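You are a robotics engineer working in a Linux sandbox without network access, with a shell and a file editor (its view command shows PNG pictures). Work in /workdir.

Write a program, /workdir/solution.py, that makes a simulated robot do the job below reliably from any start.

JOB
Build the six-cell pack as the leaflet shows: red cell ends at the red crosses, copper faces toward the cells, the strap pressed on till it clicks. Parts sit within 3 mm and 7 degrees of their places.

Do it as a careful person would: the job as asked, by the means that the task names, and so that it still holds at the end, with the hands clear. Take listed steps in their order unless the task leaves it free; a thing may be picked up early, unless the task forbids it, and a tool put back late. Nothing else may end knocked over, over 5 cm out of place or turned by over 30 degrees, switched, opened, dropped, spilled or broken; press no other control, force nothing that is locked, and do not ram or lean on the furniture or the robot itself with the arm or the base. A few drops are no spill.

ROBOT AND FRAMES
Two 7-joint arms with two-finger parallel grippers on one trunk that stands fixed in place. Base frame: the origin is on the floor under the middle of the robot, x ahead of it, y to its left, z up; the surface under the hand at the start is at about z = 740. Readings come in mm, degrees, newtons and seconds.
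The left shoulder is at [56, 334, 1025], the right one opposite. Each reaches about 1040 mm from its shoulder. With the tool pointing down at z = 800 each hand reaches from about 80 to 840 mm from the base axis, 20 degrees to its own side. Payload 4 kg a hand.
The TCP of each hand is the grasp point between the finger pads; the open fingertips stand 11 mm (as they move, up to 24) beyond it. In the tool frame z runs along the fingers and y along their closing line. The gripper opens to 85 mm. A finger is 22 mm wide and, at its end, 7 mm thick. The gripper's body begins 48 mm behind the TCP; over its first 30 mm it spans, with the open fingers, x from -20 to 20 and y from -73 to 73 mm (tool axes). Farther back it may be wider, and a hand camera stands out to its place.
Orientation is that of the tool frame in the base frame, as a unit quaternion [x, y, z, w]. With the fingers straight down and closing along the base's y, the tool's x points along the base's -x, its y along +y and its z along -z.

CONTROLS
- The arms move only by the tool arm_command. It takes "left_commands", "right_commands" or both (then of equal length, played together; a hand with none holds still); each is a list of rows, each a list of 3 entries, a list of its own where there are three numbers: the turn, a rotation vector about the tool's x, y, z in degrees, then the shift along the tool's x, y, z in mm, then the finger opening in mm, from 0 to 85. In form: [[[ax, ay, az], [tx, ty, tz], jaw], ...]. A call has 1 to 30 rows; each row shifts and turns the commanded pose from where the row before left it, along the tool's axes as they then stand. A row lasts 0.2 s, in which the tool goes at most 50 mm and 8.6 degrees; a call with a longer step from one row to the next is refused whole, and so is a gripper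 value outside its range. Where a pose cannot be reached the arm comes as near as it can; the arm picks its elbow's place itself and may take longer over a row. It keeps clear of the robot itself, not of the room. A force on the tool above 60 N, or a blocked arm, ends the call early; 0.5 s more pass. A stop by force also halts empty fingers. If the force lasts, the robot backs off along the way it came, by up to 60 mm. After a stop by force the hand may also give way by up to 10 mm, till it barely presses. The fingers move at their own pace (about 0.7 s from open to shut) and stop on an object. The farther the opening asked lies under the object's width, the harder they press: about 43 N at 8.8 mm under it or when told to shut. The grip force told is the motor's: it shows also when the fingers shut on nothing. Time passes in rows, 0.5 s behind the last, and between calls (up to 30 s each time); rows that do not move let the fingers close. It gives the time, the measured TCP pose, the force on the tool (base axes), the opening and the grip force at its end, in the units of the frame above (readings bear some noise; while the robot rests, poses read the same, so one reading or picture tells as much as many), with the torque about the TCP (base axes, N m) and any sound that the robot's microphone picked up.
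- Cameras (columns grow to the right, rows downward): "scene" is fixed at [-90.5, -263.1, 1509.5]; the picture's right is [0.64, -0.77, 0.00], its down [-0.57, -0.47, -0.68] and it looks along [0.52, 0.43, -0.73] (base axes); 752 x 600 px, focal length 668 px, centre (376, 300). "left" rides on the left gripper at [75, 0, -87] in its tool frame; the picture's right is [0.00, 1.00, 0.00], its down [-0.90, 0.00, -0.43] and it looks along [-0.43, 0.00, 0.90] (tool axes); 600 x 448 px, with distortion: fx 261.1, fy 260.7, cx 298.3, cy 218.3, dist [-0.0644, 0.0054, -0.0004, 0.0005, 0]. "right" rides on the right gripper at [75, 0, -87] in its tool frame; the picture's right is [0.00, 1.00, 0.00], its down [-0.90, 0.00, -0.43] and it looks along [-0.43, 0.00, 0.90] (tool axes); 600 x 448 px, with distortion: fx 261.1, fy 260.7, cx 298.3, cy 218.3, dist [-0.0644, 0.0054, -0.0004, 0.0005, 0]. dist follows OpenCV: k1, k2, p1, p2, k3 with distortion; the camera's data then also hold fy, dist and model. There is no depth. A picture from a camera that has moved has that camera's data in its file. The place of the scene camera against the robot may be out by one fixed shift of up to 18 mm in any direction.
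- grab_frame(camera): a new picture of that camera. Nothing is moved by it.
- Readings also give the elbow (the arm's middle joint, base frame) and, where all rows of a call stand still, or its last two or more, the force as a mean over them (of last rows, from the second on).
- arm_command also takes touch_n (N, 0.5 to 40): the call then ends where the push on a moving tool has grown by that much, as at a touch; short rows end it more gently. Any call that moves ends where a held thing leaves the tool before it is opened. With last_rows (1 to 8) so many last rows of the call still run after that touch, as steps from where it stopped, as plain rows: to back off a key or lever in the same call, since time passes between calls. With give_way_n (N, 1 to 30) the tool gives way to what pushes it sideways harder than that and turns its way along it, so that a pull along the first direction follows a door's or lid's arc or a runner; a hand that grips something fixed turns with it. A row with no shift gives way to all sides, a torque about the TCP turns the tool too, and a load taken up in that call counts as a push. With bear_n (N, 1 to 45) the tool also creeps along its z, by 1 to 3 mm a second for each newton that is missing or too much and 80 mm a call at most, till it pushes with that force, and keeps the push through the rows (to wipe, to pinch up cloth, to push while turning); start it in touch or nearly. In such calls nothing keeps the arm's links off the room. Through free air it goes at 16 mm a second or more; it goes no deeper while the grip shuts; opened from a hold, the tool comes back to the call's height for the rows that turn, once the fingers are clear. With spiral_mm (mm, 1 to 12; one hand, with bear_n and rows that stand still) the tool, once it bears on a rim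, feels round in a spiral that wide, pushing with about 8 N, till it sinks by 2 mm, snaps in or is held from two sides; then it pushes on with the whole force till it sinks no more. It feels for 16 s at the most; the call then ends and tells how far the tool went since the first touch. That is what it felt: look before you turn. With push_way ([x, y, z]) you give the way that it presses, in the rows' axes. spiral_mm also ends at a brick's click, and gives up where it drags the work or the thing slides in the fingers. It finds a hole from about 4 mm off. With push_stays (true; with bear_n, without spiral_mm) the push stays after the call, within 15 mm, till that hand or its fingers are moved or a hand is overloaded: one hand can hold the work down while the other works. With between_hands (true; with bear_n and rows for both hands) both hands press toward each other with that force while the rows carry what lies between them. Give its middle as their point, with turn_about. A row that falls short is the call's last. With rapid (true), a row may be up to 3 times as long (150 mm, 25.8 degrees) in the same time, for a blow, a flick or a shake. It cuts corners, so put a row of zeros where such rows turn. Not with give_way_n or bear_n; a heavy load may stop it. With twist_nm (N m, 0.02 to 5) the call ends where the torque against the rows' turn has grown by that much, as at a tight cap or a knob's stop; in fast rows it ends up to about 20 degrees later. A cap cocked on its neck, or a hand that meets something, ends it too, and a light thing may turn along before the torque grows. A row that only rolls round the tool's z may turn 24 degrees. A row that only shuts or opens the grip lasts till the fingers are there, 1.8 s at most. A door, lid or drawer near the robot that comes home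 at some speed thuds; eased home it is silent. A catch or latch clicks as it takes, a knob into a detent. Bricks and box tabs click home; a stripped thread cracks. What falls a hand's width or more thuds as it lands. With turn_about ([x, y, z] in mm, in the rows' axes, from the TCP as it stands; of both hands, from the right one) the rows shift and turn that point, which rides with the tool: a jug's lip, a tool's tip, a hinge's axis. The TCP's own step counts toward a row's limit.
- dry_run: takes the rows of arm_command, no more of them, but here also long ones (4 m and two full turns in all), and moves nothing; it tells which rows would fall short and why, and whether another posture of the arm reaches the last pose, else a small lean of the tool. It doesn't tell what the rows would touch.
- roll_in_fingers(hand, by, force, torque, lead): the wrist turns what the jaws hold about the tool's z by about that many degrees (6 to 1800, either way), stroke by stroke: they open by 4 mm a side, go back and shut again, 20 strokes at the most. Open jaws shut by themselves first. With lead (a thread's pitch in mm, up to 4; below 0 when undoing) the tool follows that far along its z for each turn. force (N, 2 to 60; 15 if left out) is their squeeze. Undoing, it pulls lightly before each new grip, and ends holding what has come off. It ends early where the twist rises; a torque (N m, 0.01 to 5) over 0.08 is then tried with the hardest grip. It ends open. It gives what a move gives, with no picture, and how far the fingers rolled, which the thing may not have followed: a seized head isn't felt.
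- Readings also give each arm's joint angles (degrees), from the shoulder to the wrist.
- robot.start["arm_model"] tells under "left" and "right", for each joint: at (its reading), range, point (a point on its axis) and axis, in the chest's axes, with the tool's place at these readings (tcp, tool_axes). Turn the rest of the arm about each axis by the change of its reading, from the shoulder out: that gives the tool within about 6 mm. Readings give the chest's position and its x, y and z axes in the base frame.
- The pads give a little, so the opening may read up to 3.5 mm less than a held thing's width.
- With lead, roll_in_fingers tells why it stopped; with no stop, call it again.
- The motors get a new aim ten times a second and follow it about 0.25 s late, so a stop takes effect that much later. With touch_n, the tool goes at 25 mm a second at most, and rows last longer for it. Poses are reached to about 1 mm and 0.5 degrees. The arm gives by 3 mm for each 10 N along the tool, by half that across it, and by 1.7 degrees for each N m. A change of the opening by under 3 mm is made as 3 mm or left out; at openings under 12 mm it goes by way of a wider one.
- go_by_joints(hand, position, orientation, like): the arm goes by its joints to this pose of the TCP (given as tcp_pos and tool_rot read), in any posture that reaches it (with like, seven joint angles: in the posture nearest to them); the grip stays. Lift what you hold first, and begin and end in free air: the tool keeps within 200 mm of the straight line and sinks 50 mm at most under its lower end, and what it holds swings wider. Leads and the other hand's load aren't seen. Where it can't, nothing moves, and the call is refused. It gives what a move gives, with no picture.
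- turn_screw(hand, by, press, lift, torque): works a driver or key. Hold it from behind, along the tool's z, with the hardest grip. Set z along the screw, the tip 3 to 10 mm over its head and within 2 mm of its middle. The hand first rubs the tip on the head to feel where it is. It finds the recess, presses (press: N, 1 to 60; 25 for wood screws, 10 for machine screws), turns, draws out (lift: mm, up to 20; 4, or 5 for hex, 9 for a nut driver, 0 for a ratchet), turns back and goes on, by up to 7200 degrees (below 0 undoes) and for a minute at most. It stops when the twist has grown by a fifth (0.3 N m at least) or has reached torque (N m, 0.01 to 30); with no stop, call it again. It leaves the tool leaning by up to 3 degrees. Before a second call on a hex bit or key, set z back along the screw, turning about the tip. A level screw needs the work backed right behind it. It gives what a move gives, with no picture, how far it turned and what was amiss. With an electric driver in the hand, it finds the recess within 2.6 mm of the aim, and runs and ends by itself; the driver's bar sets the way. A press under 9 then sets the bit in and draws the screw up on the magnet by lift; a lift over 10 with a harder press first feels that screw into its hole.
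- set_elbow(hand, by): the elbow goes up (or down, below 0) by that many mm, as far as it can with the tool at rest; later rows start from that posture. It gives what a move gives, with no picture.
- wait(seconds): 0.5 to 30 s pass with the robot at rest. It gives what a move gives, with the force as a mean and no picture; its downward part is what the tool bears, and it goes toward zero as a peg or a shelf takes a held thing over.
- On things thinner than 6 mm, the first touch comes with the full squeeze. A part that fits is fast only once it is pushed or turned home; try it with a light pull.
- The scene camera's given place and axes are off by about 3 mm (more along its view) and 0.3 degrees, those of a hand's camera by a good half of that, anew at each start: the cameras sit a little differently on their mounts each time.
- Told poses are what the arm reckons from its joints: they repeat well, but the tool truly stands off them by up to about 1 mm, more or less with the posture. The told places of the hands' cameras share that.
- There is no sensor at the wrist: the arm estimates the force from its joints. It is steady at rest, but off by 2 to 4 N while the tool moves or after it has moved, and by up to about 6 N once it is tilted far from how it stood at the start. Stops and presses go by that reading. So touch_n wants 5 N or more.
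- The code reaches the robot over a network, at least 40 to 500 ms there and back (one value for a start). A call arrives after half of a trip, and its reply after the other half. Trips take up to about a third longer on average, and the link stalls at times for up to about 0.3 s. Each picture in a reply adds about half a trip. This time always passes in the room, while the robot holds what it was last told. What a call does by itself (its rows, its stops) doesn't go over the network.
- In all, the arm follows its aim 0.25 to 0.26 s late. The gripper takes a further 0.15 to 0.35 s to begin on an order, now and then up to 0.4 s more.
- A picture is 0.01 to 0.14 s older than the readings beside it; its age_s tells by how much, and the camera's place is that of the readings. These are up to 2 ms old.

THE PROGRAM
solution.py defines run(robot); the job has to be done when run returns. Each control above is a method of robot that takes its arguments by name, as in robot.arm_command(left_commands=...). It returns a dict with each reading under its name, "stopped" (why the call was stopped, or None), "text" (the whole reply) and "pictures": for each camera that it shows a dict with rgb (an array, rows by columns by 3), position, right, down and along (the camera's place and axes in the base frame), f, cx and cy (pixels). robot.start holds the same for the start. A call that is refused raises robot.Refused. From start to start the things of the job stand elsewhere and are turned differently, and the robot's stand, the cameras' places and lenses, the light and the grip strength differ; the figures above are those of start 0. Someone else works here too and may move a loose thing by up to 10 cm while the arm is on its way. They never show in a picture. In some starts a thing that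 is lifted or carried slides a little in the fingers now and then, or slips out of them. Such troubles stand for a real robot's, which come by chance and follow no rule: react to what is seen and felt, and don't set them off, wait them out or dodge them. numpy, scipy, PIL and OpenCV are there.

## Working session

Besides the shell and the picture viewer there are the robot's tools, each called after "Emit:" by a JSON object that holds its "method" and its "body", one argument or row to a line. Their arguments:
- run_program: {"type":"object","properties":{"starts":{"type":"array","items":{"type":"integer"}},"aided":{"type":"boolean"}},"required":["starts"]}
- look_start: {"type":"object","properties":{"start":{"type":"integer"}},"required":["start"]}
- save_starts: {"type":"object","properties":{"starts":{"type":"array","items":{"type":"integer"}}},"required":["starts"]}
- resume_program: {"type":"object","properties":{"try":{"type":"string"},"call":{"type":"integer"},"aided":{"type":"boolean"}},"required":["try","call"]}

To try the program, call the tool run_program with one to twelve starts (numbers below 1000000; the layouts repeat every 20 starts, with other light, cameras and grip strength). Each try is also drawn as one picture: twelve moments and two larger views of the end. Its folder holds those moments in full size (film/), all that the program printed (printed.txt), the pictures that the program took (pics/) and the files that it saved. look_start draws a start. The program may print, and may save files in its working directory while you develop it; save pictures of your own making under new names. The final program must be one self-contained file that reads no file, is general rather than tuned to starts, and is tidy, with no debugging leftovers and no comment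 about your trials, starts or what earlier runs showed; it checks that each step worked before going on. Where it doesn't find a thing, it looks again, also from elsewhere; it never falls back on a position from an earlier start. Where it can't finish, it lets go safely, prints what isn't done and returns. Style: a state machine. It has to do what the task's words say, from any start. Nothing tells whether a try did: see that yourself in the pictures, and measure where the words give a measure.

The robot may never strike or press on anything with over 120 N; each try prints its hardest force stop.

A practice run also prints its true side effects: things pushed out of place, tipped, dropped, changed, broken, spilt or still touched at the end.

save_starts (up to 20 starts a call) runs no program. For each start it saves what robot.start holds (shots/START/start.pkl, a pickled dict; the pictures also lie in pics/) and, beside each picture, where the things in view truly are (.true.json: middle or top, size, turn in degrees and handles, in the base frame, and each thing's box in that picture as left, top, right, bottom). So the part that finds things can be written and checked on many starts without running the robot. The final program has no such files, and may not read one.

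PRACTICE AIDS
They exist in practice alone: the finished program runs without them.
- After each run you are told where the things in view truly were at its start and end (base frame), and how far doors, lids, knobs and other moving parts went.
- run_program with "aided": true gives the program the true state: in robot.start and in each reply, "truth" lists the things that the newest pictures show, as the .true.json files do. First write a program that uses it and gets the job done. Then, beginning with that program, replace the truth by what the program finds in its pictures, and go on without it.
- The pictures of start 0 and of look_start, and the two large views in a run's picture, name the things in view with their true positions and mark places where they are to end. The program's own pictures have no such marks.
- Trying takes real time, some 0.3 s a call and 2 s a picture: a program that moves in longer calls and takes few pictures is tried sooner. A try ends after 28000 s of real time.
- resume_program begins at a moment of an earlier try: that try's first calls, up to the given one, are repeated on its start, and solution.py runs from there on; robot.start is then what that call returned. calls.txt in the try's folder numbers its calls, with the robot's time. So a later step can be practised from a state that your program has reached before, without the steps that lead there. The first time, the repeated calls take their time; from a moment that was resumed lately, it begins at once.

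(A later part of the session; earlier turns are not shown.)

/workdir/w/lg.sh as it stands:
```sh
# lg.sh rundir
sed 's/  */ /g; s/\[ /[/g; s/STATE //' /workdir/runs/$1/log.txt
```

Emit:
{"method": "run_program", "body": {
  "starts": [42,43,45,47,48,50,52,58],
  "aided": true
}}

```text
start 42: the program ran to its end; ended at 1278 s after 655 calls; force stops 0; side effects: none; picture: runs/017_start42/film.png
truly, at the start (base frame, mm): green cell middle [401.0, 92.0, 759.0], turned -92.0 degrees; green cell middle [399.0, 46.0, 759.0], turned -92.0 degrees; green cell middle [398.0, 0.0, 759.0], turned -92.0 degrees; green cell middle [396.0, -45.0, 759.0], turned -92.0 degrees; green cell middle [395.0, -91.0, 759.0], turned -92.0 degrees; green cell middle [393.0, -134.0, 759.0], turned -92.0 degrees; cell link middle [293.0, 175.0, 758.0], turned -9.0 degrees; cell link middle [479.0, 135.0, 758.0], turned -175.0 degrees; cell link middle [369.0, 208.0, 758.0], turned -82.0 degrees; cell link middle [569.0, 123.0, 745.0], turned -145.0 degrees; cell link middle [488.0, -277.0, 758.0], turned -33.0 degrees; red terminal middle [575.0, -38.0, 759.0], turned 31.0 degrees; black terminal middle [251.0, -6.0, 759.0], turned -38.0 degrees; cell strap middle [326.0, -22.0, 749.0], turned 94.0 degrees; aerial tube middle [486.0, 289.0, 797.0], turned -90.0 degrees; body post middle [438.0, 289.0, 778.0], turned -90.0 degrees
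truly, at the end (base frame, mm): green cell middle [517.0, 3.0, 756.0], turned 90.0 degrees; green cell middle [516.0, 56.0, 756.0], turned 89.0 degrees; green cell middle [517.0, 30.0, 756.0], turned -91.0 degrees; green cell middle [516.0, -24.0, 756.0], turned -90.0 degrees; green cell middle [516.0, -51.0, 756.0], turned 90.0 degrees; green cell middle [516.0, -77.0, 756.0], turned -90.0 degrees; cell link middle [489.0, 17.0, 763.0], turned -90.0 degrees; cell link middle [544.0, -11.0, 763.0], turned 90.0 degrees; cell link middle [544.0, 43.0, 763.0], turned 90.0 degrees; cell link middle [488.0, -37.0, 763.0], turned -90.0 degrees; cell link middle [544.0, -64.0, 763.0], turned 90.0 degrees; red terminal middle [489.0, 57.0, 764.0], turned -90.0 degrees; black terminal middle [489.0, -78.0, 764.0], turned -91.0 degrees; cell strap middle [516.0, -10.0, 778.0], turned 90.0 degrees; white lamp lens middle [428.0, -546.0, 746.0], turned -90.0 degrees; buggy frame middle [480.0, 583.0, 761.0], turned -90.0 degrees
1 of 14: cell seated
2 of 14: cell seated
3 of 14: cell seated
aim: the part left the fingers
4 of 14: cell seated
5 of 14: cell seated
6 of 14: cell seated
7 of 14: link seated
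8 of 14: link seated
9 of 14: link seated
10 of 14: link seated
11 of 14: link seated
12 of 14: black terminal seated
13 of 14: red terminal seated
14 of 14: strap seated
the pack is built
[1277.4 c102] end pictures 122 troubles 1 moves 21

start 43: the program ran to its end; ended at 1237 s after 734 calls; force stops 0; side effects: none; picture: runs/017_start43/film.png
truly, at the start (base frame, mm): green cell middle [421.0, -7.0, 759.0], turned -88.0 degrees; green cell middle [422.0, -53.0, 759.0], turned -88.0 degrees; green cell middle [424.0, -99.0, 759.0], turned -88.0 degrees; green cell middle [425.0, -145.0, 759.0], turned -88.0 degrees; green cell middle [427.0, -191.0, 759.0], turned -88.0 degrees; green cell middle [428.0, -233.0, 759.0], turned -88.0 degrees; cell link middle [377.0, 121.0, 766.0], turned -78.0 degrees; cell link middle [469.0, 43.0, 758.0], turned -178.0 degrees; cell link middle [483.0, 91.0, 766.0], turned -92.0 degrees; cell link middle [590.0, 77.0, 745.0], turned -101.0 degrees; cell link middle [601.0, -203.0, 758.0], turned 117.0 degrees; red terminal middle [305.0, 49.0, 759.0], turned -157.0 degrees; black terminal middle [351.0, -18.0, 759.0], turned 65.0 degrees; cell strap middle [290.0, -117.0, 749.0], turned 90.0 degrees; tall blue damper stay middle [550.0, 191.0, 774.0], turned -90.0 degrees; aerial tube middle [486.0, 189.0, 797.0], turned -90.0 degrees
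truly, at the end (base frame, mm): green cell middle [513.0, -178.0, 756.0], turned -90.0 degrees; green cell middle [513.0, -71.0, 756.0], turned -90.0 degrees; green cell middle [514.0, -44.0, 756.0], turned 90.0 degrees; green cell middle [513.0, -98.0, 756.0], turned 89.0 degrees; green cell middle [513.0, -125.0, 756.0], turned -90.0 degrees; green cell middle [513.0, -152.0, 756.0], turned 90.0 degrees; cell link middle [541.0, -112.0, 763.0], turned 90.0 degrees; cell link middle [541.0, -165.0, 763.0], turned 90.0 degrees; cell link middle [541.0, -58.0, 763.0], turned 90.0 degrees; cell link middle [485.0, -139.0, 763.0], turned -90.0 degrees; cell link middle [486.0, -85.0, 763.0], turned -90.0 degrees; red terminal middle [486.0, -44.0, 764.0], turned -90.0 degrees; black terminal middle [485.0, -178.0, 764.0], turned -90.0 degrees; cell strap middle [513.0, -112.0, 778.0], turned -90.0 degrees; yellow lamp lens middle [428.0, -574.0, 746.0], turned -90.0 degrees; yellow lamp lens middle [358.0, -579.0, 746.0], turned -90.0 degrees
1 of 14: cell seated
2 of 14: cell seated
grasp: the part left the fingers
3 of 14: cell seated
4 of 14: cell seated
5 of 14: cell seated
6 of 14: cell seated
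7 of 14: link seated
8 of 14: link seated
9 of 14: link seated
10 of 14: link seated
examine: the right hand fell short
grasp: the fingers missed the link
aim: the part left the fingers
11 of 14: link seated
12 of 14: black terminal seated
13 of 14: red terminal seated
14 of 14: strap seated
the pack is built
[1236.5 c104] end pictures 134 troubles 4 moves 29

start 45: the program ran to its end; ended at 178 s after 93 calls; force stops 0; side effects: none; picture: runs/017_start45/film.png
truly, at the start (base frame, mm): green cell middle [528.0, 216.0, 759.0], turned -92.0 degrees; green cell middle [526.0, 170.0, 759.0], turned -92.0 degrees; green cell middle [525.0, 124.0, 759.0], turned -92.0 degrees; green cell middle [524.0, 78.0, 759.0], turned -92.0 degrees; green cell middle [523.0, 32.0, 759.0], turned -92.0 degrees; green cell middle [521.0, -10.0, 759.0], turned -92.0 degrees; cell link middle [359.0, 218.0, 758.0], turned -71.0 degrees; cell link middle [461.0, 276.0, 762.0], turned 175.0 degrees; cell link middle [660.0, 226.0, 758.0], turned 175.0 degrees; cell link middle [431.0, 175.0, 758.0], turned 115.0 degrees; cell link middle [528.0, -109.0, 766.0], turned 147.0 degrees; red terminal middle [653.0, -79.0, 759.0], turned -33.0 degrees; black terminal middle [675.0, 73.0, 759.0], turned 90.0 degrees; cell strap middle [381.0, 28.0, 749.0], turned 78.0 degrees; terminal board middle [502.0, -117.0, 746.0], turned -123.0 degrees; reflector middle [528.0, -230.0, 746.0], turned -90.0 degrees
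truly, at the end (base frame, mm): green cell middle [528.0, 216.0, 759.0], turned -92.0 degrees; green cell middle [526.0, 170.0, 759.0], turned -92.0 degrees; green cell middle [525.0, 124.0, 759.0], turned -92.0 degrees; green cell middle [524.0, 78.0, 759.0], turned -92.0 degrees; green cell middle [523.0, 32.0, 759.0], turned -92.0 degrees; green cell middle [521.0, -10.0, 759.0], turned -92.0 degrees; cell link middle [359.0, 218.0, 758.0], turned -71.0 degrees; cell link middle [461.0, 276.0, 762.0], turned 175.0 degrees; cell link middle [660.0, 226.0, 758.0], turned 175.0 degrees; cell link middle [431.0, 175.0, 758.0], turned 115.0 degrees; cell link middle [528.0, -109.0, 766.0], turned 147.0 degrees; red terminal middle [653.0, -79.0, 759.0], turned -33.0 degrees; black terminal middle [675.0, 73.0, 759.0], turned 90.0 degrees; cell strap middle [381.0, 28.0, 749.0], turned 78.0 degrees; pack strap middle [438.0, 603.0, 749.0], turned -90.0 degrees; steering servo middle [418.0, 463.0, 762.0], turned -90.0 degrees
survey: the left hand fell short
survey: the left hand fell short
survey: the left hand fell short
not done: cell, cell, cell, cell, cell, cell, link, link, link, link, link, black terminal, red terminal, strap
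[ 177.5 c2] end pictures 16 troubles 3 moves 0

start 47: the program ran to its end; ended at 1219 s after 707 calls; force stops 0; side effects: none; picture: runs/017_start47/film.png
truly, at the start (base frame, mm): green cell middle [454.0, 141.0, 759.0], turned -84.0 degrees; green cell middle [459.0, 96.0, 759.0], turned -84.0 degrees; green cell middle [464.0, 50.0, 759.0], turned -84.0 degrees; green cell middle [468.0, 4.0, 759.0], turned -84.0 degrees; green cell middle [473.0, -42.0, 759.0], turned -84.0 degrees; green cell middle [477.0, -84.0, 759.0], turned -84.0 degrees; cell link middle [454.0, 180.0, 750.0], turned -2.0 degrees; cell link middle [377.0, 118.0, 758.0], turned -5.0 degrees; cell link middle [505.0, 272.0, 763.0], turned -103.0 degrees; cell link middle [412.0, 251.0, 766.0], turned -122.0 degrees; cell link middle [592.0, -224.0, 745.0], turned -173.0 degrees; red terminal middle [603.0, -277.0, 759.0], turned -142.0 degrees; black terminal middle [462.0, -231.0, 759.0], turned 171.0 degrees; cell strap middle [333.0, -92.0, 749.0], turned 83.0 degrees; aerial tube middle [536.0, 339.0, 797.0], turned -90.0 degrees; tall blue damper stay middle [600.0, 341.0, 774.0], turned -90.0 degrees
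truly, at the end (base frame, mm): green cell middle [567.0, -26.0, 756.0], turned -90.0 degrees; green cell middle [567.0, 108.0, 756.0], turned 90.0 degrees; green cell middle [567.0, 81.0, 756.0], turned -90.0 degrees; green cell middle [567.0, 54.0, 756.0], turned 91.0 degrees; green cell middle [567.0, 28.0, 756.0], turned -90.0 degrees; green cell middle [567.0, 0.0, 756.0], turned 90.0 degrees; cell link middle [539.0, 67.0, 763.0], turned -90.0 degrees; cell link middle [595.0, 41.0, 763.0], turned 90.0 degrees; cell link middle [595.0, -12.0, 763.0], turned 90.0 degrees; cell link middle [594.0, 94.0, 763.0], turned 90.0 degrees; cell link middle [540.0, 14.0, 763.0], turned -90.0 degrees; red terminal middle [539.0, 107.0, 764.0], turned -90.0 degrees; black terminal middle [540.0, -27.0, 764.0], turned -90.0 degrees; cell strap middle [567.0, 41.0, 778.0], turned -90.0 degrees; pack strap middle [388.0, 553.0, 749.0], turned -90.0 degrees; white lamp lens middle [408.0, -501.0, 746.0], turned -90.0 degrees
1 of 14: cell seated
2 of 14: cell seated
3 of 14: cell seated
4 of 14: cell seated
5 of 14: cell seated
6 of 14: cell seated
7 of 14: link seated
8 of 14: link seated
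9 of 14: link seated
10 of 14: link seated
grasp: the fingers missed the link
11 of 14: link seated
12 of 14: black terminal seated
13 of 14: red terminal seated
the strap is not seen in its seat
inspect: the left hand cannot get a view
a cell shows badly in its seat, but lies nowhere else
a cell shows badly in its seat, but lies nowhere else
a cell shows badly in its seat, but lies nowhere else
a cell shows badly in its seat, but lies nowhere else
a cell shows badly in its seat, but lies nowhere else
a cell shows badly in its seat, but lies nowhere else
a strap is missing
not done: strap
[1219.3 c111] end pictures 140 troubles 2 moves 20

start 48: the program ran to its end; ended at 795 s after 441 calls; force stops 0; side effects: none; picture: runs/017_start48/film.png
truly, at the start (base frame, mm): green cell middle [442.0, 166.0, 759.0], turned -88.0 degrees; green cell middle [443.0, 120.0, 759.0], turned -88.0 degrees; green cell middle [445.0, 74.0, 759.0], turned -88.0 degrees; green cell middle [447.0, 28.0, 759.0], turned -88.0 degrees; green cell middle [449.0, -18.0, 759.0], turned -88.0 degrees; green cell middle [451.0, -60.0, 759.0], turned -88.0 degrees; cell link middle [441.0, 291.0, 749.0], turned -138.0 degrees; cell link middle [363.0, 244.0, 758.0], turned 149.0 degrees; cell link middle [312.0, 124.0, 758.0], turned 160.0 degrees; cell link middle [503.0, 150.0, 758.0], turned 93.0 degrees; cell link middle [607.0, -138.0, 758.0], turned -81.0 degrees; red terminal middle [319.0, 53.0, 759.0], turned 154.0 degrees; black terminal middle [356.0, -104.0, 759.0], turned 142.0 degrees; cell strap middle [370.0, 36.0, 749.0], turned -89.0 degrees; aerial tube middle [536.0, 339.0, 797.0], turned -90.0 degrees; body post middle [488.0, 339.0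, 778.0], turned -90.0 degrees
truly, at the end (base frame, mm): green cell middle [567.0, -28.0, 756.0], turned -90.0 degrees; green cell middle [568.0, 106.0, 756.0], turned 89.0 degrees; green cell middle [569.0, 79.0, 756.0], turned -90.0 degrees; green cell middle [568.0, 52.0, 756.0], turned 88.0 degrees; green cell middle [568.0, 25.0, 756.0], turned -90.0 degrees; green cell middle [567.0, -2.0, 756.0], turned 89.0 degrees; cell link middle [441.0, 291.0, 749.0], turned -138.0 degrees; cell link middle [541.0, 66.0, 763.0], turned -91.0 degrees; cell link middle [595.0, -15.0, 763.0], turned 89.0 degrees; cell link middle [596.0, 38.0, 763.0], turned 89.0 degrees; cell link middle [596.0, 92.0, 763.0], turned 90.0 degrees; red terminal middle [319.0, 53.0, 759.0], turned 154.0 degrees; black terminal middle [356.0, -104.0, 759.0], turned 142.0 degrees; cell strap middle [370.0, 36.0, 749.0], turned -89.0 degrees; pack strap middle [388.0, 553.0, 749.0], turned -90.0 degrees; white lamp lens middle [408.0, -501.0, 746.0], turned -90.0 degrees
1 of 14: cell seated
2 of 14: cell seated
3 of 14: cell seated
4 of 14: cell seated
5 of 14: cell seated
6 of 14: cell seated
7 of 14: link seated
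8 of 14: link seated
9 of 14: link seated
10 of 14: link seated
no grip suits a link
no grip suits a link
no grip suits a link
not done: link, black terminal, red terminal, strap
[ 795.3 c86] end pictures 96 troubles 0 moves 11

start 50: the program ran to its end; ended at 913 s after 508 calls; force stops 0; side effects: none; picture: runs/017_start50/film.png
truly, at the start (base frame, mm): green cell middle [442.0, 50.0, 759.0], turned -92.0 degrees; green cell middle [441.0, 4.0, 759.0], turned -92.0 degrees; green cell middle [439.0, -42.0, 759.0], turned -92.0 degrees; green cell middle [437.0, -88.0, 759.0], turned -92.0 degrees; green cell middle [435.0, -134.0, 759.0], turned -92.0 degrees; green cell middle [433.0, -176.0, 759.0], turned -92.0 degrees; cell link middle [297.0, -197.0, 758.0], turned 179.0 degrees; cell link middle [313.0, -60.0, 758.0], turned -106.0 degrees; cell link middle [453.0, 156.0, 766.0], turned -169.0 degrees; cell link middle [572.0, 176.0, 747.0], turned -54.0 degrees; cell link middle [326.0, -237.0, 758.0], turned -31.0 degrees; red terminal middle [489.0, -327.0, 759.0], turned 109.0 degrees; black terminal middle [561.0, -193.0, 759.0], turned 115.0 degrees; cell strap middle [368.0, -35.0, 749.0], turned -89.0 degrees; aerial tube middle [536.0, 239.0, 797.0], turned -90.0 degrees; body post middle [488.0, 239.0, 778.0], turned -90.0 degrees
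truly, at the end (base frame, mm): green cell middle [566.0, -46.0, 756.0], turned 90.0 degrees; green cell middle [566.0, 8.0, 756.0], turned 90.0 degrees; green cell middle [566.0, -19.0, 756.0], turned -90.0 degrees; green cell middle [566.0, -73.0, 756.0], turned -90.0 degrees; green cell middle [566.0, -100.0, 756.0], turned 90.0 degrees; green cell middle [567.0, -126.0, 756.0], turned -90.0 degrees; cell link middle [594.0, -113.0, 763.0], turned 90.0 degrees; cell link middle [594.0, -60.0, 763.0], turned 90.0 degrees; cell link middle [594.0, -6.0, 763.0], turned 90.0 degrees; cell link middle [539.0, -87.0, 763.0], turned -90.0 degrees; cell link middle [539.0, -33.0, 763.0], turned -90.0 degrees; red terminal middle [538.0, 7.0, 764.0], turned -90.0 degrees; black terminal middle [539.0, -126.0, 764.0], turned -90.0 degrees; cell strap middle [566.0, -60.0, 778.0], turned 90.0 degrees; yellow lamp lens middle [408.0, -529.0, 746.0], turned -90.0 degrees; white lamp lens middle [408.0, -601.0, 746.0], turned -90.0 degrees
1 of 14: cell seated
2 of 14: cell seated
3 of 14: cell seated
4 of 14: cell seated
5 of 14: cell seated
6 of 14: cell seated
7 of 14: link seated
8 of 14: link seated
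9 of 14: link seated
10 of 14: link seated
11 of 14: link seated
12 of 14: black terminal seated
13 of 14: red terminal seated
14 of 14: strap seated
the pack is built
[ 913.3 c71] end pictures 92 troubles 0 moves 16

start 52: the program ran to its end; ended at 1039 s after 514 calls; force stops 0; side effects: none; picture: runs/017_start52/film.png
truly, at the start (base frame, mm): green cell middle [440.0, 46.0, 759.0], turned -88.0 degrees; green cell middle [442.0, 0.0, 759.0], turned -88.0 degrees; green cell middle [444.0, -46.0, 759.0], turned -88.0 degrees; green cell middle [445.0, -92.0, 759.0], turned -88.0 degrees; green cell middle [447.0, -138.0, 759.0], turned -88.0 degrees; green cell middle [449.0, -181.0, 759.0], turned -88.0 degrees; cell link middle [371.0, 158.0, 758.0], turned -177.0 degrees; cell link middle [518.0, 80.0, 758.0], turned 14.0 degrees; cell link middle [447.0, 194.0, 750.0], turned -152.0 degrees; cell link middle [631.0, 128.0, 758.0], turned 93.0 degrees; cell link middle [318.0, -276.0, 758.0], turned 173.0 degrees; red terminal middle [501.0, 14.0, 759.0], turned 100.0 degrees; black terminal middle [304.0, -156.0, 759.0], turned 116.0 degrees; cell strap middle [355.0, 6.0, 749.0], turned 85.0 degrees; body post middle [488.0, 239.0, 778.0], turned -90.0 degrees; aerial tube middle [536.0, 239.0, 797.0], turned -90.0 degrees
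truly, at the end (base frame, mm): green cell middle [567.0, -127.0, 756.0], turned -90.0 degrees; green cell middle [566.0, 7.0, 756.0], turned 90.0 degrees; green cell middle [567.0, -20.0, 756.0], turned -92.0 degrees; green cell middle [567.0, -46.0, 756.0], turned 89.0 degrees; green cell middle [567.0, -74.0, 756.0], turned -90.0 degrees; green cell middle [567.0, -101.0, 756.0], turned 90.0 degrees; cell link middle [594.0, -60.0, 763.0], turned 90.0 degrees; cell link middle [594.0, -7.0, 763.0], turned 90.0 degrees; cell link middle [539.0, -87.0, 763.0], turned -90.0 degrees; cell link middle [539.0, -33.0, 763.0], turned -90.0 degrees; cell link middle [595.0, -114.0, 763.0], turned 90.0 degrees; red terminal middle [539.0, 7.0, 764.0], turned -90.0 degrees; black terminal middle [539.0, -127.0, 764.0], turned -90.0 degrees; cell strap middle [567.0, -60.0, 778.0], turned 90.0 degrees; yellow lamp lens middle [408.0, -529.0, 746.0], turned -90.0 degrees; white lamp lens middle [408.0, -601.0, 746.0], turned -90.0 degrees
1 of 14: cell seated
2 of 14: cell seated
3 of 14: cell seated
4 of 14: cell seated
5 of 14: cell seated
6 of 14: cell seated
7 of 14: link seated
8 of 14: link seated
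9 of 14: link seated
10 of 14: link seated
11 of 14: link seated
12 of 14: black terminal seated
13 of 14: red terminal seated
14 of 14: strap seated
the pack is built
[1039.2 c71] end pictures 92 troubles 0 moves 16

start 58: the program ran to its end; ended at 778 s after 476 calls; force stops 0; side effects: none; picture: runs/017_start58/film.png
truly, at the start (base frame, mm): green cell middle [394.0, 95.0, 759.0], turned -87.0 degrees; green cell middle [396.0, 49.0, 759.0], turned -87.0 degrees; green cell middle [399.0, 3.0, 759.0], turned -87.0 degrees; green cell middle [402.0, -43.0, 759.0], turned -87.0 degrees; green cell middle [404.0, -88.0, 759.0], turned -87.0 degrees; green cell middle [407.0, -131.0, 759.0], turned -87.0 degrees; cell link middle [372.0, 232.0, 758.0], turned 179.0 degrees; cell link middle [495.0, 130.0, 758.0], turned -117.0 degrees; cell link middle [349.0, 196.0, 745.0], turned 66.0 degrees; cell link middle [558.0, 144.0, 764.0], turned 82.0 degrees; cell link middle [532.0, -317.0, 758.0], turned -160.0 degrees; red terminal middle [238.0, -50.0, 759.0], turned -170.0 degrees; black terminal middle [482.0, -273.0, 759.0], turned -14.0 degrees; cell strap middle [279.0, 86.0, 749.0], turned -62.0 degrees; tall blue damper stay middle [550.0, 291.0, 774.0], turned -90.0 degrees; aerial tube middle [486.0, 289.0, 797.0], turned -90.0 degrees
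truly, at the end (base frame, mm): green cell middle [512.0, 56.0, 756.0], turned 91.0 degrees; green cell middle [512.0, 29.0, 756.0], turned -89.0 degrees; green cell middle [512.0, 2.0, 756.0], turned 91.0 degrees; green cell middle [512.0, -24.0, 756.0], turned -90.0 degrees; green cell middle [513.0, -52.0, 756.0], turned 91.0 degrees; green cell middle [513.0, -77.0, 756.0], turned -90.0 degrees; cell link middle [485.0, 16.0, 763.0], turned -89.0 degrees; cell link middle [540.0, 43.0, 763.0], turned 90.0 degrees; cell link middle [349.0, 195.0, 745.0], turned 66.0 degrees; cell link middle [541.0, -65.0, 763.0], turned 90.0 degrees; cell link middle [540.0, -11.0, 763.0], turned 90.0 degrees; red terminal middle [238.0, -50.0, 759.0], turned -170.0 degrees; black terminal middle [482.0, -273.0, 759.0], turned -14.0 degrees; cell strap middle [279.0, 86.0, 749.0], turned -62.0 degrees; white lamp lens middle [428.0, -546.0, 746.0], turned -90.0 degrees; white lamp lens middle [358.0, -551.0, 746.0], turned -90.0 degrees
1 of 14: cell seated
2 of 14: cell seated
3 of 14: cell seated
4 of 14: cell seated
5 of 14: cell seated
6 of 14: cell seated
7 of 14: link seated
8 of 14: link seated
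9 of 14: link seated
10 of 14: link seated
grasp: the fingers came down on something
search: the right hand fell short
set_down: the right hand fell short
set_down: the right hand fell short
search: the right hand fell short
grasp: the fingers came down on something
not done: link, black terminal, red terminal, strap
[ 777.7 c95] end pictures 100 troubles 6 moves 13
```

```bash
cd /workdir; sort -n /tmp/mem.log | tail -1; pkill -f "sleep 10"; pkill -f "free -m"; bash w/lg.sh 017_start45 | cut -c1-150 | sed -n 8,40p; sed -n 22,50p runs/017_start45/calls.txt | tr '\n' ';'
```

```text
3158
[28.3] view 7 right [376. -390. 991.] yaw -30 q -26 6 159
[36.5] view 8 left [520. 470. 990.] yaw 35 q 146 -27 155
[48.2] view 9 left [560. 300. 990.] yaw 15 q 170 -29 157
[60.4] view 10 left [560. 130. 990.] yaw 0 q 174 -41 138
[70.5] TROUBLE survey the left hand fell short
[70.5] recover
[73.0] survey
[84.2] view 11 left [520. 490. 970.] yaw 35 q 143 -29 157
[96.0] view 12 left [560. 320. 970.] yaw 15 q 166 -30 158
[108.1] view 13 left [560. 150. 970.] yaw 0 q 174 -39 142
[119.7] TROUBLE survey the left hand fell short
[119.7] recover
[122.2] survey
[132.8] view 14 left [520. 510. 950.] yaw 35 q 142 -31 158
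[145.2] view 15 left [560. 341. 950.] yaw 15 q 169 -31 164
[158.4] view 16 left [560. 171. 951.] yaw 0 q 172 -39 144
[169.5] TROUBLE survey the left hand fell short
[169.5] recover
[172.0] survey
[172.0] finish
22 28.3 s wait;23 28.4 s grab_frame;24 30.5 s arm_command;25 32.5 s arm_command;26 35.4 s set_elbow;27 36.5 s wait;28 36.6 s grab_frame;29 38.6 s arm_command;30 41.6 s go_by_joints;31 44.1 s arm_command;32 47.0 s set_elbow;33 48.2 s wait;34 48.3 s grab_frame;35 50.9 s arm_command;36 54.0 s go_by_joints;37 57.4 s arm_command;38 59.2 s set_elbow;39 60.4 s wait;40 60.5 s grab_frame;41 64.0 s arm_command;42 66.7 s go_by_joints;43 70.5 s arm_command;44 72.1 s wait;45 73.0 s arm_command;46 76.6 s arm_command;47 78.3 s go_by_joints;48 80.3 s arm_command;49 83.1 s set_elbow;50 84.2 s wait;
```

```bash
cd /workdir; python w/ins.py 017_start42 017_start43 017_start47 017_start48 017_start50 017_start52 017_start58 | grep -v -E "^[0-9]+ (cell|link|blac|red) [^|<]*\| held [^ ]* \[[^]]*\] C[0-9.]* gap-?[012]\.[0-9] C[^ ]*\[[^]]*\] sits [^ ]* f[0-9.]*$" | cut -c1-210
```

```text
== 017_start42
 <survey> <find_cradle> <locate> <calibrate> <locate>
316 cell t0 r g0 c6 s3 ex0.88 !!aim the part left the fingers <recover> <search> <survey> <find_cradle> <locate>
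583 link t1 l g0 c11 s6 ex0.89 | held 0.88/49 [0.1 -0.1 0.4] C0.97 gap12.2 gap4.6 gap4.5 | held 0.91/51 [-0.2 0.1 2.2] C0.94 gap2.2 C0.93[0.4 0. -0.5] sits 0.88/42 f0.97
667 link t1 l g0 c0 s7 ex0.99 | held 0.96/53 [-0.2 0.1 -0.4] C0.96 gap9.5 gap0.9 C0.94[1.1 -0.8 -0. ] sits 0.84/32 f0.99
779 link t1 r g0 c10 s9 ex0.99 | held 0.98/55 [-0.2 0.1 0.1] C0.73 gap7.8 gap0.5 C0.69[0.3 -0.9 -0.2] sits 0.96/46 f0.95
833 link t96 l g21 c146 STOP ex0.95 <set_down> | held 1.00/59 [0.1 0.7 -0.2]
882 link t90 l g16 c57 STOP ex0.97
899 link t96 l g22 c105 STOP ex0.95 <set_down> | held 1.00/19 [-0.1 -0. 0.2]
936 link t90 l g16 c57 STOP ex0.97
944 link t96 l g22 c105 STOP ex0.91 <set_down> | held 1.00/19 [-0. 0. 0.1]
981 link t90 l g16 c57 STOP ex0.98 <set_down> | held 1.00/49 [0. 0.1 -0. ]
1077 blac t0 l g1 c9 s11 ex1.00 | held 0.96/27 [0.1 0. 2.1] C0.95 gap3.1 gap1.1 C0.85[1.2 -0.2 0.3] sits 0.00/0 f1.00
1137 red t0 r g1 c79 s12 ex0.91 | held 0.92/22 [-0. -0.1 0.2] C0.96 gap-0.1 C0.87[0.5 0.2 0.1] sits 0.00/0 f1.00 <inspect>
1217 stra t0 r g0 c0 s13 ex1.00 | held 0.99/133 [0.1 -0.3 -0.1] C0.93 gap3.8 heard: snap C0.90[1.4 1.3 -0.2] sits 0.89/167 f1.00 <finish>
== 017_start43
 <survey> <find_cradle> <locate> <calibrate> <locate>
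233 cell t5 r g0 c3 s2 ex0.92 !!grasp the part left the fingers <recover> <search>
465 link t2 r g0 c8 s7 ex0.89
596 link t97 r g19 c136 STOP ex0.92 <set_down> | held 0.93/57 [-0.3 0.2 0.9]
632 link t90 r g16 c71 STOP !!examine the right hand fell short <recover> <search>
655 link t96 r g18 c116 STOP ex0.96 <set_down> | held 1.00/58 [0.1 0.2 -0.2]
685 link t90 r g16 c97 STOP ex0.99
692 link t96 r g18 c128 STOP ex0.95 <set_down> | held 0.91/53 [-0.1 0.2 -0.1]
729 link t90 l g16 c91 STOP ex0.93 !!grasp the fingers missed the link <recover> <search>
770 link t96 l g18 c139 STOP ex0.87 <set_down> | held 1.00/55 [0.2 -0.2 0.1]
808 link t90 l g15 c70 STOP ex0.86
824 link t99 l g16 c85 STOP ex0.91 <set_down> | held 1.00/49 [0. -0.2 0.3]
873 link t0 l g1 c20 s10 ex0.99 !!aim the part left the fingers <recover> <search>
917 link t99 l g20 c128 STOP ex0.96 <set_down> | held 0.88/52 [0.3 -0.7 0.6]
954 link t90 l g15 c70 STOP ex0.94
968 link t98 l g16 c86 STOP ex0.95 <set_down> | held 1.00/49 [-0.1 -0.1 -1.1]
1114 red t0 r g1 c8 s12 ex1.00 | held 1.00/26 [-0. -0.1 -0.2] C0.96 gap-0.2 C0.84[0.3 -0.3 0.2] sits 0.00/0 f1.00 <inspect>
1176 stra t0 l g1 c17 s13 ex1.00 | held 0.96/141 [0.5 -0.2 2. ] C0.95 gap3.2 heard: snap C0.89[1.5 -1.6 -0.3] sits 0.94/169 f1.00 <finish>
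== 017_start47
 <survey> <find_cradle> <locate> <calibrate> <locate>
489 link t13 l g2 c62 STOP ex0.94 <set_down> | held 1.00/38 [-0. -0.2 1.2]
540 link t0 l g0 c9 s8 ex0.99 | held 0.95/53 [-0.2 0. 0.7] C0.90 gap8.8 gap0.4 C0.92[1. -0.7 0.3] sits 0.92/36 f1.00
597 link t77 l g4 c58 STOP ex0.94 <set_down> | held 0.84/51 [-0. 0.1 1.1]
701 link t95 r g18 c110 STOP ex0.95 <set_down> | held 0.85/47 [0.1 -0.2 -0.6]
743 link t90 r g15 c57 STOP ex0.87
762 link t99 r g16 c60 STOP ex0.93 !!grasp the fingers missed the link <recover> <search>
807 link t94 r g16 c59 STOP ex0.94 <set_down> | held 0.98/49 [-0. 0.1 -0.3]
900 blac t0 r g1 c0 s11 ex0.99 | held 0.85/22 [-0. 0. 0.3] C0.92 gap2.9 gap0.2 C0.52[1. 0. 0.3] sits 0.00/0 f1.00
949 red t0 r g1 c12 s12 ex1.00 | held 0.96/25 [-0. -0.3 -0. ] C0.77 gap2.8 gap0.1 C0.44[0.9 -0.4 0.2] sits 0.00/0 f1.00 <inspect>
1013 stra t0 r g1 c11 s13 ex1.00 | held 0.88/129 [0.5 -0.2 -0. ] C0.85 gap3.6 heard: snap C0.42[1.9 1.5 0.2] <search> <survey> <find_cradle> <locate> <inspect> !!inspect the left hand cannot get a view <recover
== 017_start48
 <survey> <find_cradle> <locate> <calibrate> <locate>
429 link t2 l g0 c10 s6 ex0.90 | held 0.96/54 [-0.1 0.3 0.3] C0.96 gap8.1 gap0.5 C0.95[0.9 -0.6 -0.2] sits 0.94/47 f0.98
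483 link t0 r g0 c29 s7 ex0.94 | held 0.93/53 [-0. 0.2 1.3] C0.95 gap8.9 gap0.5 C0.96[1.1 -0.5 0.1] sits 0.95/37 f0.98
584 link t0 r g1 c18 s9 ex0.99 | held 0.67/18>0.86[0. 10.4 -0.1] [1. 0.1 1.2] C0.96 gap9.7 gap8.7 gap2.2 C0.88[4.7 -0.2 -0. ] sits 0.88/44 f1.00 <survey> <find_cradle> <locate>
703 link t92 l g10 c173 STOP ex0.98 <survey> <find_cradle> <locate> <survey> <finish>
== 017_start50
 <survey> <find_cradle> <locate> <calibrate> <locate>
399 link t2 r g0 c5 s6 ex0.98 | held 0.96/54 [-0.1 0. 0.4] C0.94 gap8.1 gap0.3 C0.94[1.1 -0.5 -0.3] sits 0.94/45 f0.99
591 link t98 l g20 c182 STOP ex0.90 <set_down> | held 1.00/60>1.00[-0. -0.2 0.2] [0.6 -0.3 5.1]
637 link t90 r g16 c68 STOP ex0.92 <set_down> | held 0.96/48 [-0.1 0.2 -0.3]
692 link t0 r g1 c3 s10 ex1.00 | held 0.88/23 [-0.1 -0.1 -0. ] C0.93 gap3.2 gap0.5 C0.88[1.4 -0. 0. ] sits 0.79/31 f0.98
798 red t1 r g1 c3 s12 ex0.99 | held 0.92/24 [-0. -0.2 -0. ] C0.95 gap0.7 C0.88[0.5 0.3 0.3] sits 0.00/0 f1.00 <inspect>
861 stra t0 r g1 c2 s13 ex1.00 | held 0.98/145 [0.3 0. 2.2] C0.95 gap3.8 heard: snap C0.69[1.9 0.9 0.1] sits 0.92/164 f1.00 <finish>
== 017_start52
 <survey> <find_cradle> <locate> <calibrate> <locate>
506 link t1 r g0 c12 s7 ex0.91 | held 0.93/52 [0. 0.2 0.3] C0.93 gap7.9 gap-0.2 C0.94[0.4 -0.4 -0.1] sits 0.95/36 f0.99
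560 link t1 l g0 c43 s8 ex0.97 | held 0.93/53 [0. 0.3 0.2] C0.91 gap8.1 gap0.3 C0.93[-0.1 -0.9 0.1] sits 0.92/36 f0.98
621 link t1 l g0 c29 s9 ex0.96 | held 0.89/50 [-0. -0.1 -0.2] C0.95 gap11.3 gap9.9 gap1.7 C0.91[1.5 -1. 0.1] sits 0.92/44 f0.96
691 link t78 l g8 c128 STOP ex0.73 <set_down> | held 1.00/63 [0.4 0.2 3. ]
735 link t90 r g7 c69 STOP ex0.99 <set_down> | held 0.96/50 [0.1 0.2 1.8]
839 blac t2 l g1 c23 s11 ex0.99 | held 0.85/22 [0. 0.3 0.2] C0.92 gap2.9 gap0.6 C0.83[0.9 0.3 0.2] sits 0.00/0 f1.00
903 red t0 l g1 c3 s12 ex1.00 | held 0.92/22 [-0.1 0.3 -0.4] C0.98 gap0.9 C0.89[0.7 -0.3 0.2] sits 0.00/0 f1.00 <inspect>
976 stra t0 r g0 c10 s13 ex1.00 | held 0.87/116 [0.1 0.3 -0.2] C0.94 gap3.5 heard: snap C0.91[1.9 1.1 -0.2] sits 0.92/171 f1.00 <finish>
== 017_start58
 <survey> <find_cradle> <locate> <calibrate> <locate>
549 link t94 r g16 c65 STOP ex0.88 !!grasp the fingers came down on something <recover> <search> !!search the right hand fell short <recover> <survey> <find_cradle> <locate>
628 link t95 r g16 c74 STOP ex0.88 <set_down> !!set_down the right hand fell short <recover> <put_back> <set_down> !!set_down the right hand fell short <recover> <search> !!search the right hand fell short <rec
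740 link t95 r g16 c78 STOP ex0.90 !!grasp the fingers came down on something <finish>
```

```bash
cd /workdir; ls; wc -l src/*.py; cat build.sh; cat w/dev.py
```

```text
build.sh
m.png
pics
runs
shots
solution.py
src
start0
w
   90 src/a_geom.py
  271 src/b_shapes.py
  157 src/c_view.py
  156 src/d_fit.py
  159 src/e_find.py
  146 src/f_room.py
  202 src/g_arm.py
  151 src/h_plan.py
  565 src/i_job.py
 1897 total
cd /workdir; cat src/[a-z]_*.py > w/S.py; cp w/S.py solution.py; for f in "$@"; do cat $f >> solution.py; done


# ================= development logging (not part of the final file)
import pickle, time, os, traceback
np.set_printoptions(suppress=True, precision=2, linewidth=170)
_Q = [0]; _S = [0]; _J = [None]; _N = [0]; _T0 = time.process_time()
def _log(*a):
    j = _J[0]
    print('[%6.1f c%.0f]' % (j.readings.get('clock', 0) if j else 0, time.process_time() - _T0), *a, flush=True)
_flog = open('log.txt', 'w')
def _dbg(*a):
    j = _J[0]
    print('[%6.1f]' % (j.readings.get('clock', 0) if j else 0), *a, file=_flog, flush=True)
def _look(self):
    self.wait()
    reply = self.robot.grab_frame(camera=self.name); picture = reply["pictures"][self.name]
    j = _J[0]; _N[0] += 1
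    pic = dict(picture); pic['rgb'] = cv2.imencode('.png', picture['rgb'])[1]
    pickle.dump(dict(pic=pic, pose=self.pose, w=self.width, hand=self.name, corr=self.camera.correction, lever=self.camera.lever, casts=list(self.camera.casts), state=j._state,
                     pack=j.pack.pose if j.pack else None, filled=[SEATS.index(s) for s in j.filled], loose=[(p.shape.name, p.pose) for p in j.loose],
                     in_hand=j.in_hand, truth=reply.get('truth'), part=(j.move.part.shape.name, j.move.part.pose) if j.move else None), open('v%03d.pkl' % _N[0], 'wb'))
    _dbg('  view', _N[0], self.name, self.pose[:3, 3].round(), 'yaw %.0f' % (heading(self.pose[:3, 1]) - 90), 'q %.0f %.0f %.0f' % tuple(np.array(self.reading('joint angles'))[[0, 1, 6]]))
    if reply.get('truth') and j._state not in ('survey',):
        T = [t for t in reply['truth'] if t['name'] == 'cell cradle']
        if j.move:
            c = (self.pose @ j.in_hand @ shift(*j.move.part.shape.centre))[:3, 3] if self.held_width else j.move.part.centre
            T += sorted([t for t in reply['truth'] if t['name'].endswith(j.move.part.shape.name)], key=lambda t: np.linalg.norm(np.array(t['centre']) - c))[:1]
        _dbg('    truth', *['%s %d %d %d y%d t%d;' % (t['name'][-6:], *t['centre'], t['yaw'], t.get('tilt', 0)) for t in T])
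    return View(self.camera, picture, self.pose, self.width)
Arm.look = _look
def _wrap_state(name):
    f = getattr(Job, name)
    def g(self):
        self._state = name; _dbg('STATE', name)
        try:
            r = f(self)
        except Trouble as t:
            _dbg('  TROUBLE', name, t); raise
        m = self.move
        if name == 'choose' and m:
            _dbg('  move', m.part.shape.name, m.part.centre, 'tilt %.0f' % angle_between(m.part.pose[:3, 2], [0, 0, 1]), m.arm.name, 'grip', grips(m.part.shape).index(m.grip),
                 'cost %.0f' % m.cost, 'seat %d' % SEATS.index(m.seat) if m.seat else 'STOP %s up %.1f' % (m.target[:3, 3], m.target[2, 2]))
        if name == 'locate':
            _dbg('  loose', [(p.shape.name[:3], p.centre.round().astype(int).tolist()) for p in self.loose], 'pack', twist_of(self.pack.pose))
        if name == 'calibrate':
            _dbg('  cam', [twist_of(a.camera.correction) for a in self.arms])
        return r
    g.__name__ = name
    setattr(Job, name, g)
for _n in ('survey find_cradle locate calibrate choose examine search grasp set_down aim insert turn_round put_back follow_cradle press release verify recover finish inspect').split():
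    if hasattr(Job, _n): _wrap_state(_n)
_fit = fit
def fit(part, views, *a, **k):
    p0 = part.pose.copy(); c0 = part.centre
    r = _fit(part, views, *a, **k); _fits.append(r); _L[0] = np.r_[part.centre - c0, rotation_vector(part.pose @ inverse(p0))].round(1)
    if _J[0]._state not in ('locate', 'find_cradle') and not _Q[0]:
        _dbg('    fit', part.shape.name, len(views), '%.2f %d' % r, 'at', part.centre.round(1), 'd', (part.centre - c0).round(1), rotation_vector(part.pose @ inverse(p0)).round(1))
    return r
_find = find
def find(shape, *a, **k):
    _Q[0] += 1; r = _find(shape, *a, **k); _Q[0] -= 1
    _dbg('    find', shape.name, [('%.2f' % m, p.centre.round().astype(int).tolist()) for m, p in r])
    return r
_sense = sense
def sense(part, views, *a):
    r = _sense(part, views, *a)
    _S[0] = r
    if _J[0]._state not in ('locate', 'find_cradle') and not _Q[0]: _dbg('    sense %.2f' % r)
    return r
_settle = settle
def settle(part, views, *a):
    c0, p0 = part.centre, part.pose
    _Q[0] += 1; r = _settle(part, views, *a); _Q[0] -= 1
    if not _Q[0]: _dbg('    settle', part.shape.name, '%.2f sense %.2f' % (r, _S[0]), 'at', part.centre.round(1), 'd', (part.centre - c0).round(1), rotation_vector(part.pose @ inverse(p0)).round(1), 'tilt %.1f' % angle_between(part.pose[:3, 2], [0, 0, 1]))
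    return r
_mh = Job.measure_held
_fits = []
def _mh2(self, view):
    p0 = self.in_hand; _fits.clear()
    _Q[0] += 1; r = _mh(self, view); _Q[0] -= 1
    c = self.move.part.shape.centre
    _dbg('    held', self.move.part.shape.name, r, 'first %.2f %d' % _fits[0], 'best %.2f of %d' % (max(_fits)[0], len(_fits)), 'at', self.move.part.centre.round(1), 'dtool', (carry(self.in_hand, c) - carry(p0, c)).round(1), rotation_vector(self.in_hand @ inverse(p0)).round(1))
    return r
Job.measure_held = _mh2
_sits = Job.sits
def _sits2(self, seat, views):
    _fits.clear(); _fits.append((0, 0)); _S[0] = 9; _F[0] = 9
    _Q[0] += 1; r = _sits(self, seat, views); _Q[0] -= 1
    _dbg('    sits', SEATS.index(seat), r, '%.2f %d' % _fits[-1], 'fill %.2f sense %.2f' % (_F[0], _S[0]), 'off', _L[0])
    return r
Job.sits = _sits2
_F = [0]; _L = [0]; _filling = filling
def filling(*a):
    _F[0] = _filling(*a); return _F[0]
_feel = Arm.feel_to
def _feel_to(self, goal, step=2.0):
    r = _feel(self, goal, step)
    _dbg('    feel off', (self.pose[:3, 3] - goal[:3, 3]).round(1), 'Fz %.0f' % self.reading('force')[2], 'w %.1f' % self.width)
    return r
Arm.feel_to = _feel_to
_note = Arm.note
def _note2(self, reply):
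    heard = [l for l in reply['text'].split('\n') if 'heard' in l]
    if reply['stopped'] or heard: _dbg('    stopped:', 'touch' if 'as was asked' in str(reply['stopped']) else str(reply['stopped'])[:150], heard, 'w', reply[self.name + '_gripper_width'], 'F', reply[self.name + '_force'])
    return _note(self, reply)
Arm.note = _note2
_route = Job.route
def _route2(self, arm, goal):
    r = _route(self, arm, goal)
    if r[1] < 12: _dbg('    route room', r[1], arm.name, arm.pose[:3, 3], goal[:3, 3])
    return r
Job.route = _route2
_print = print
def run(robot):
    j = Job(robot); _J[0] = j; j._state = ''
    j.MOST_TROUBLES, j.MOST_SURVEYS, j.MOST_MOVES = 6, 3, 30
    try:
        j.run()
    except Exception:
        traceback.print_exc(file=_flog); print(traceback.format_exc()[-700:])
    _log('end', 'pictures', _N[0], 'troubles', j.troubles, 'moves', j.moves)
```

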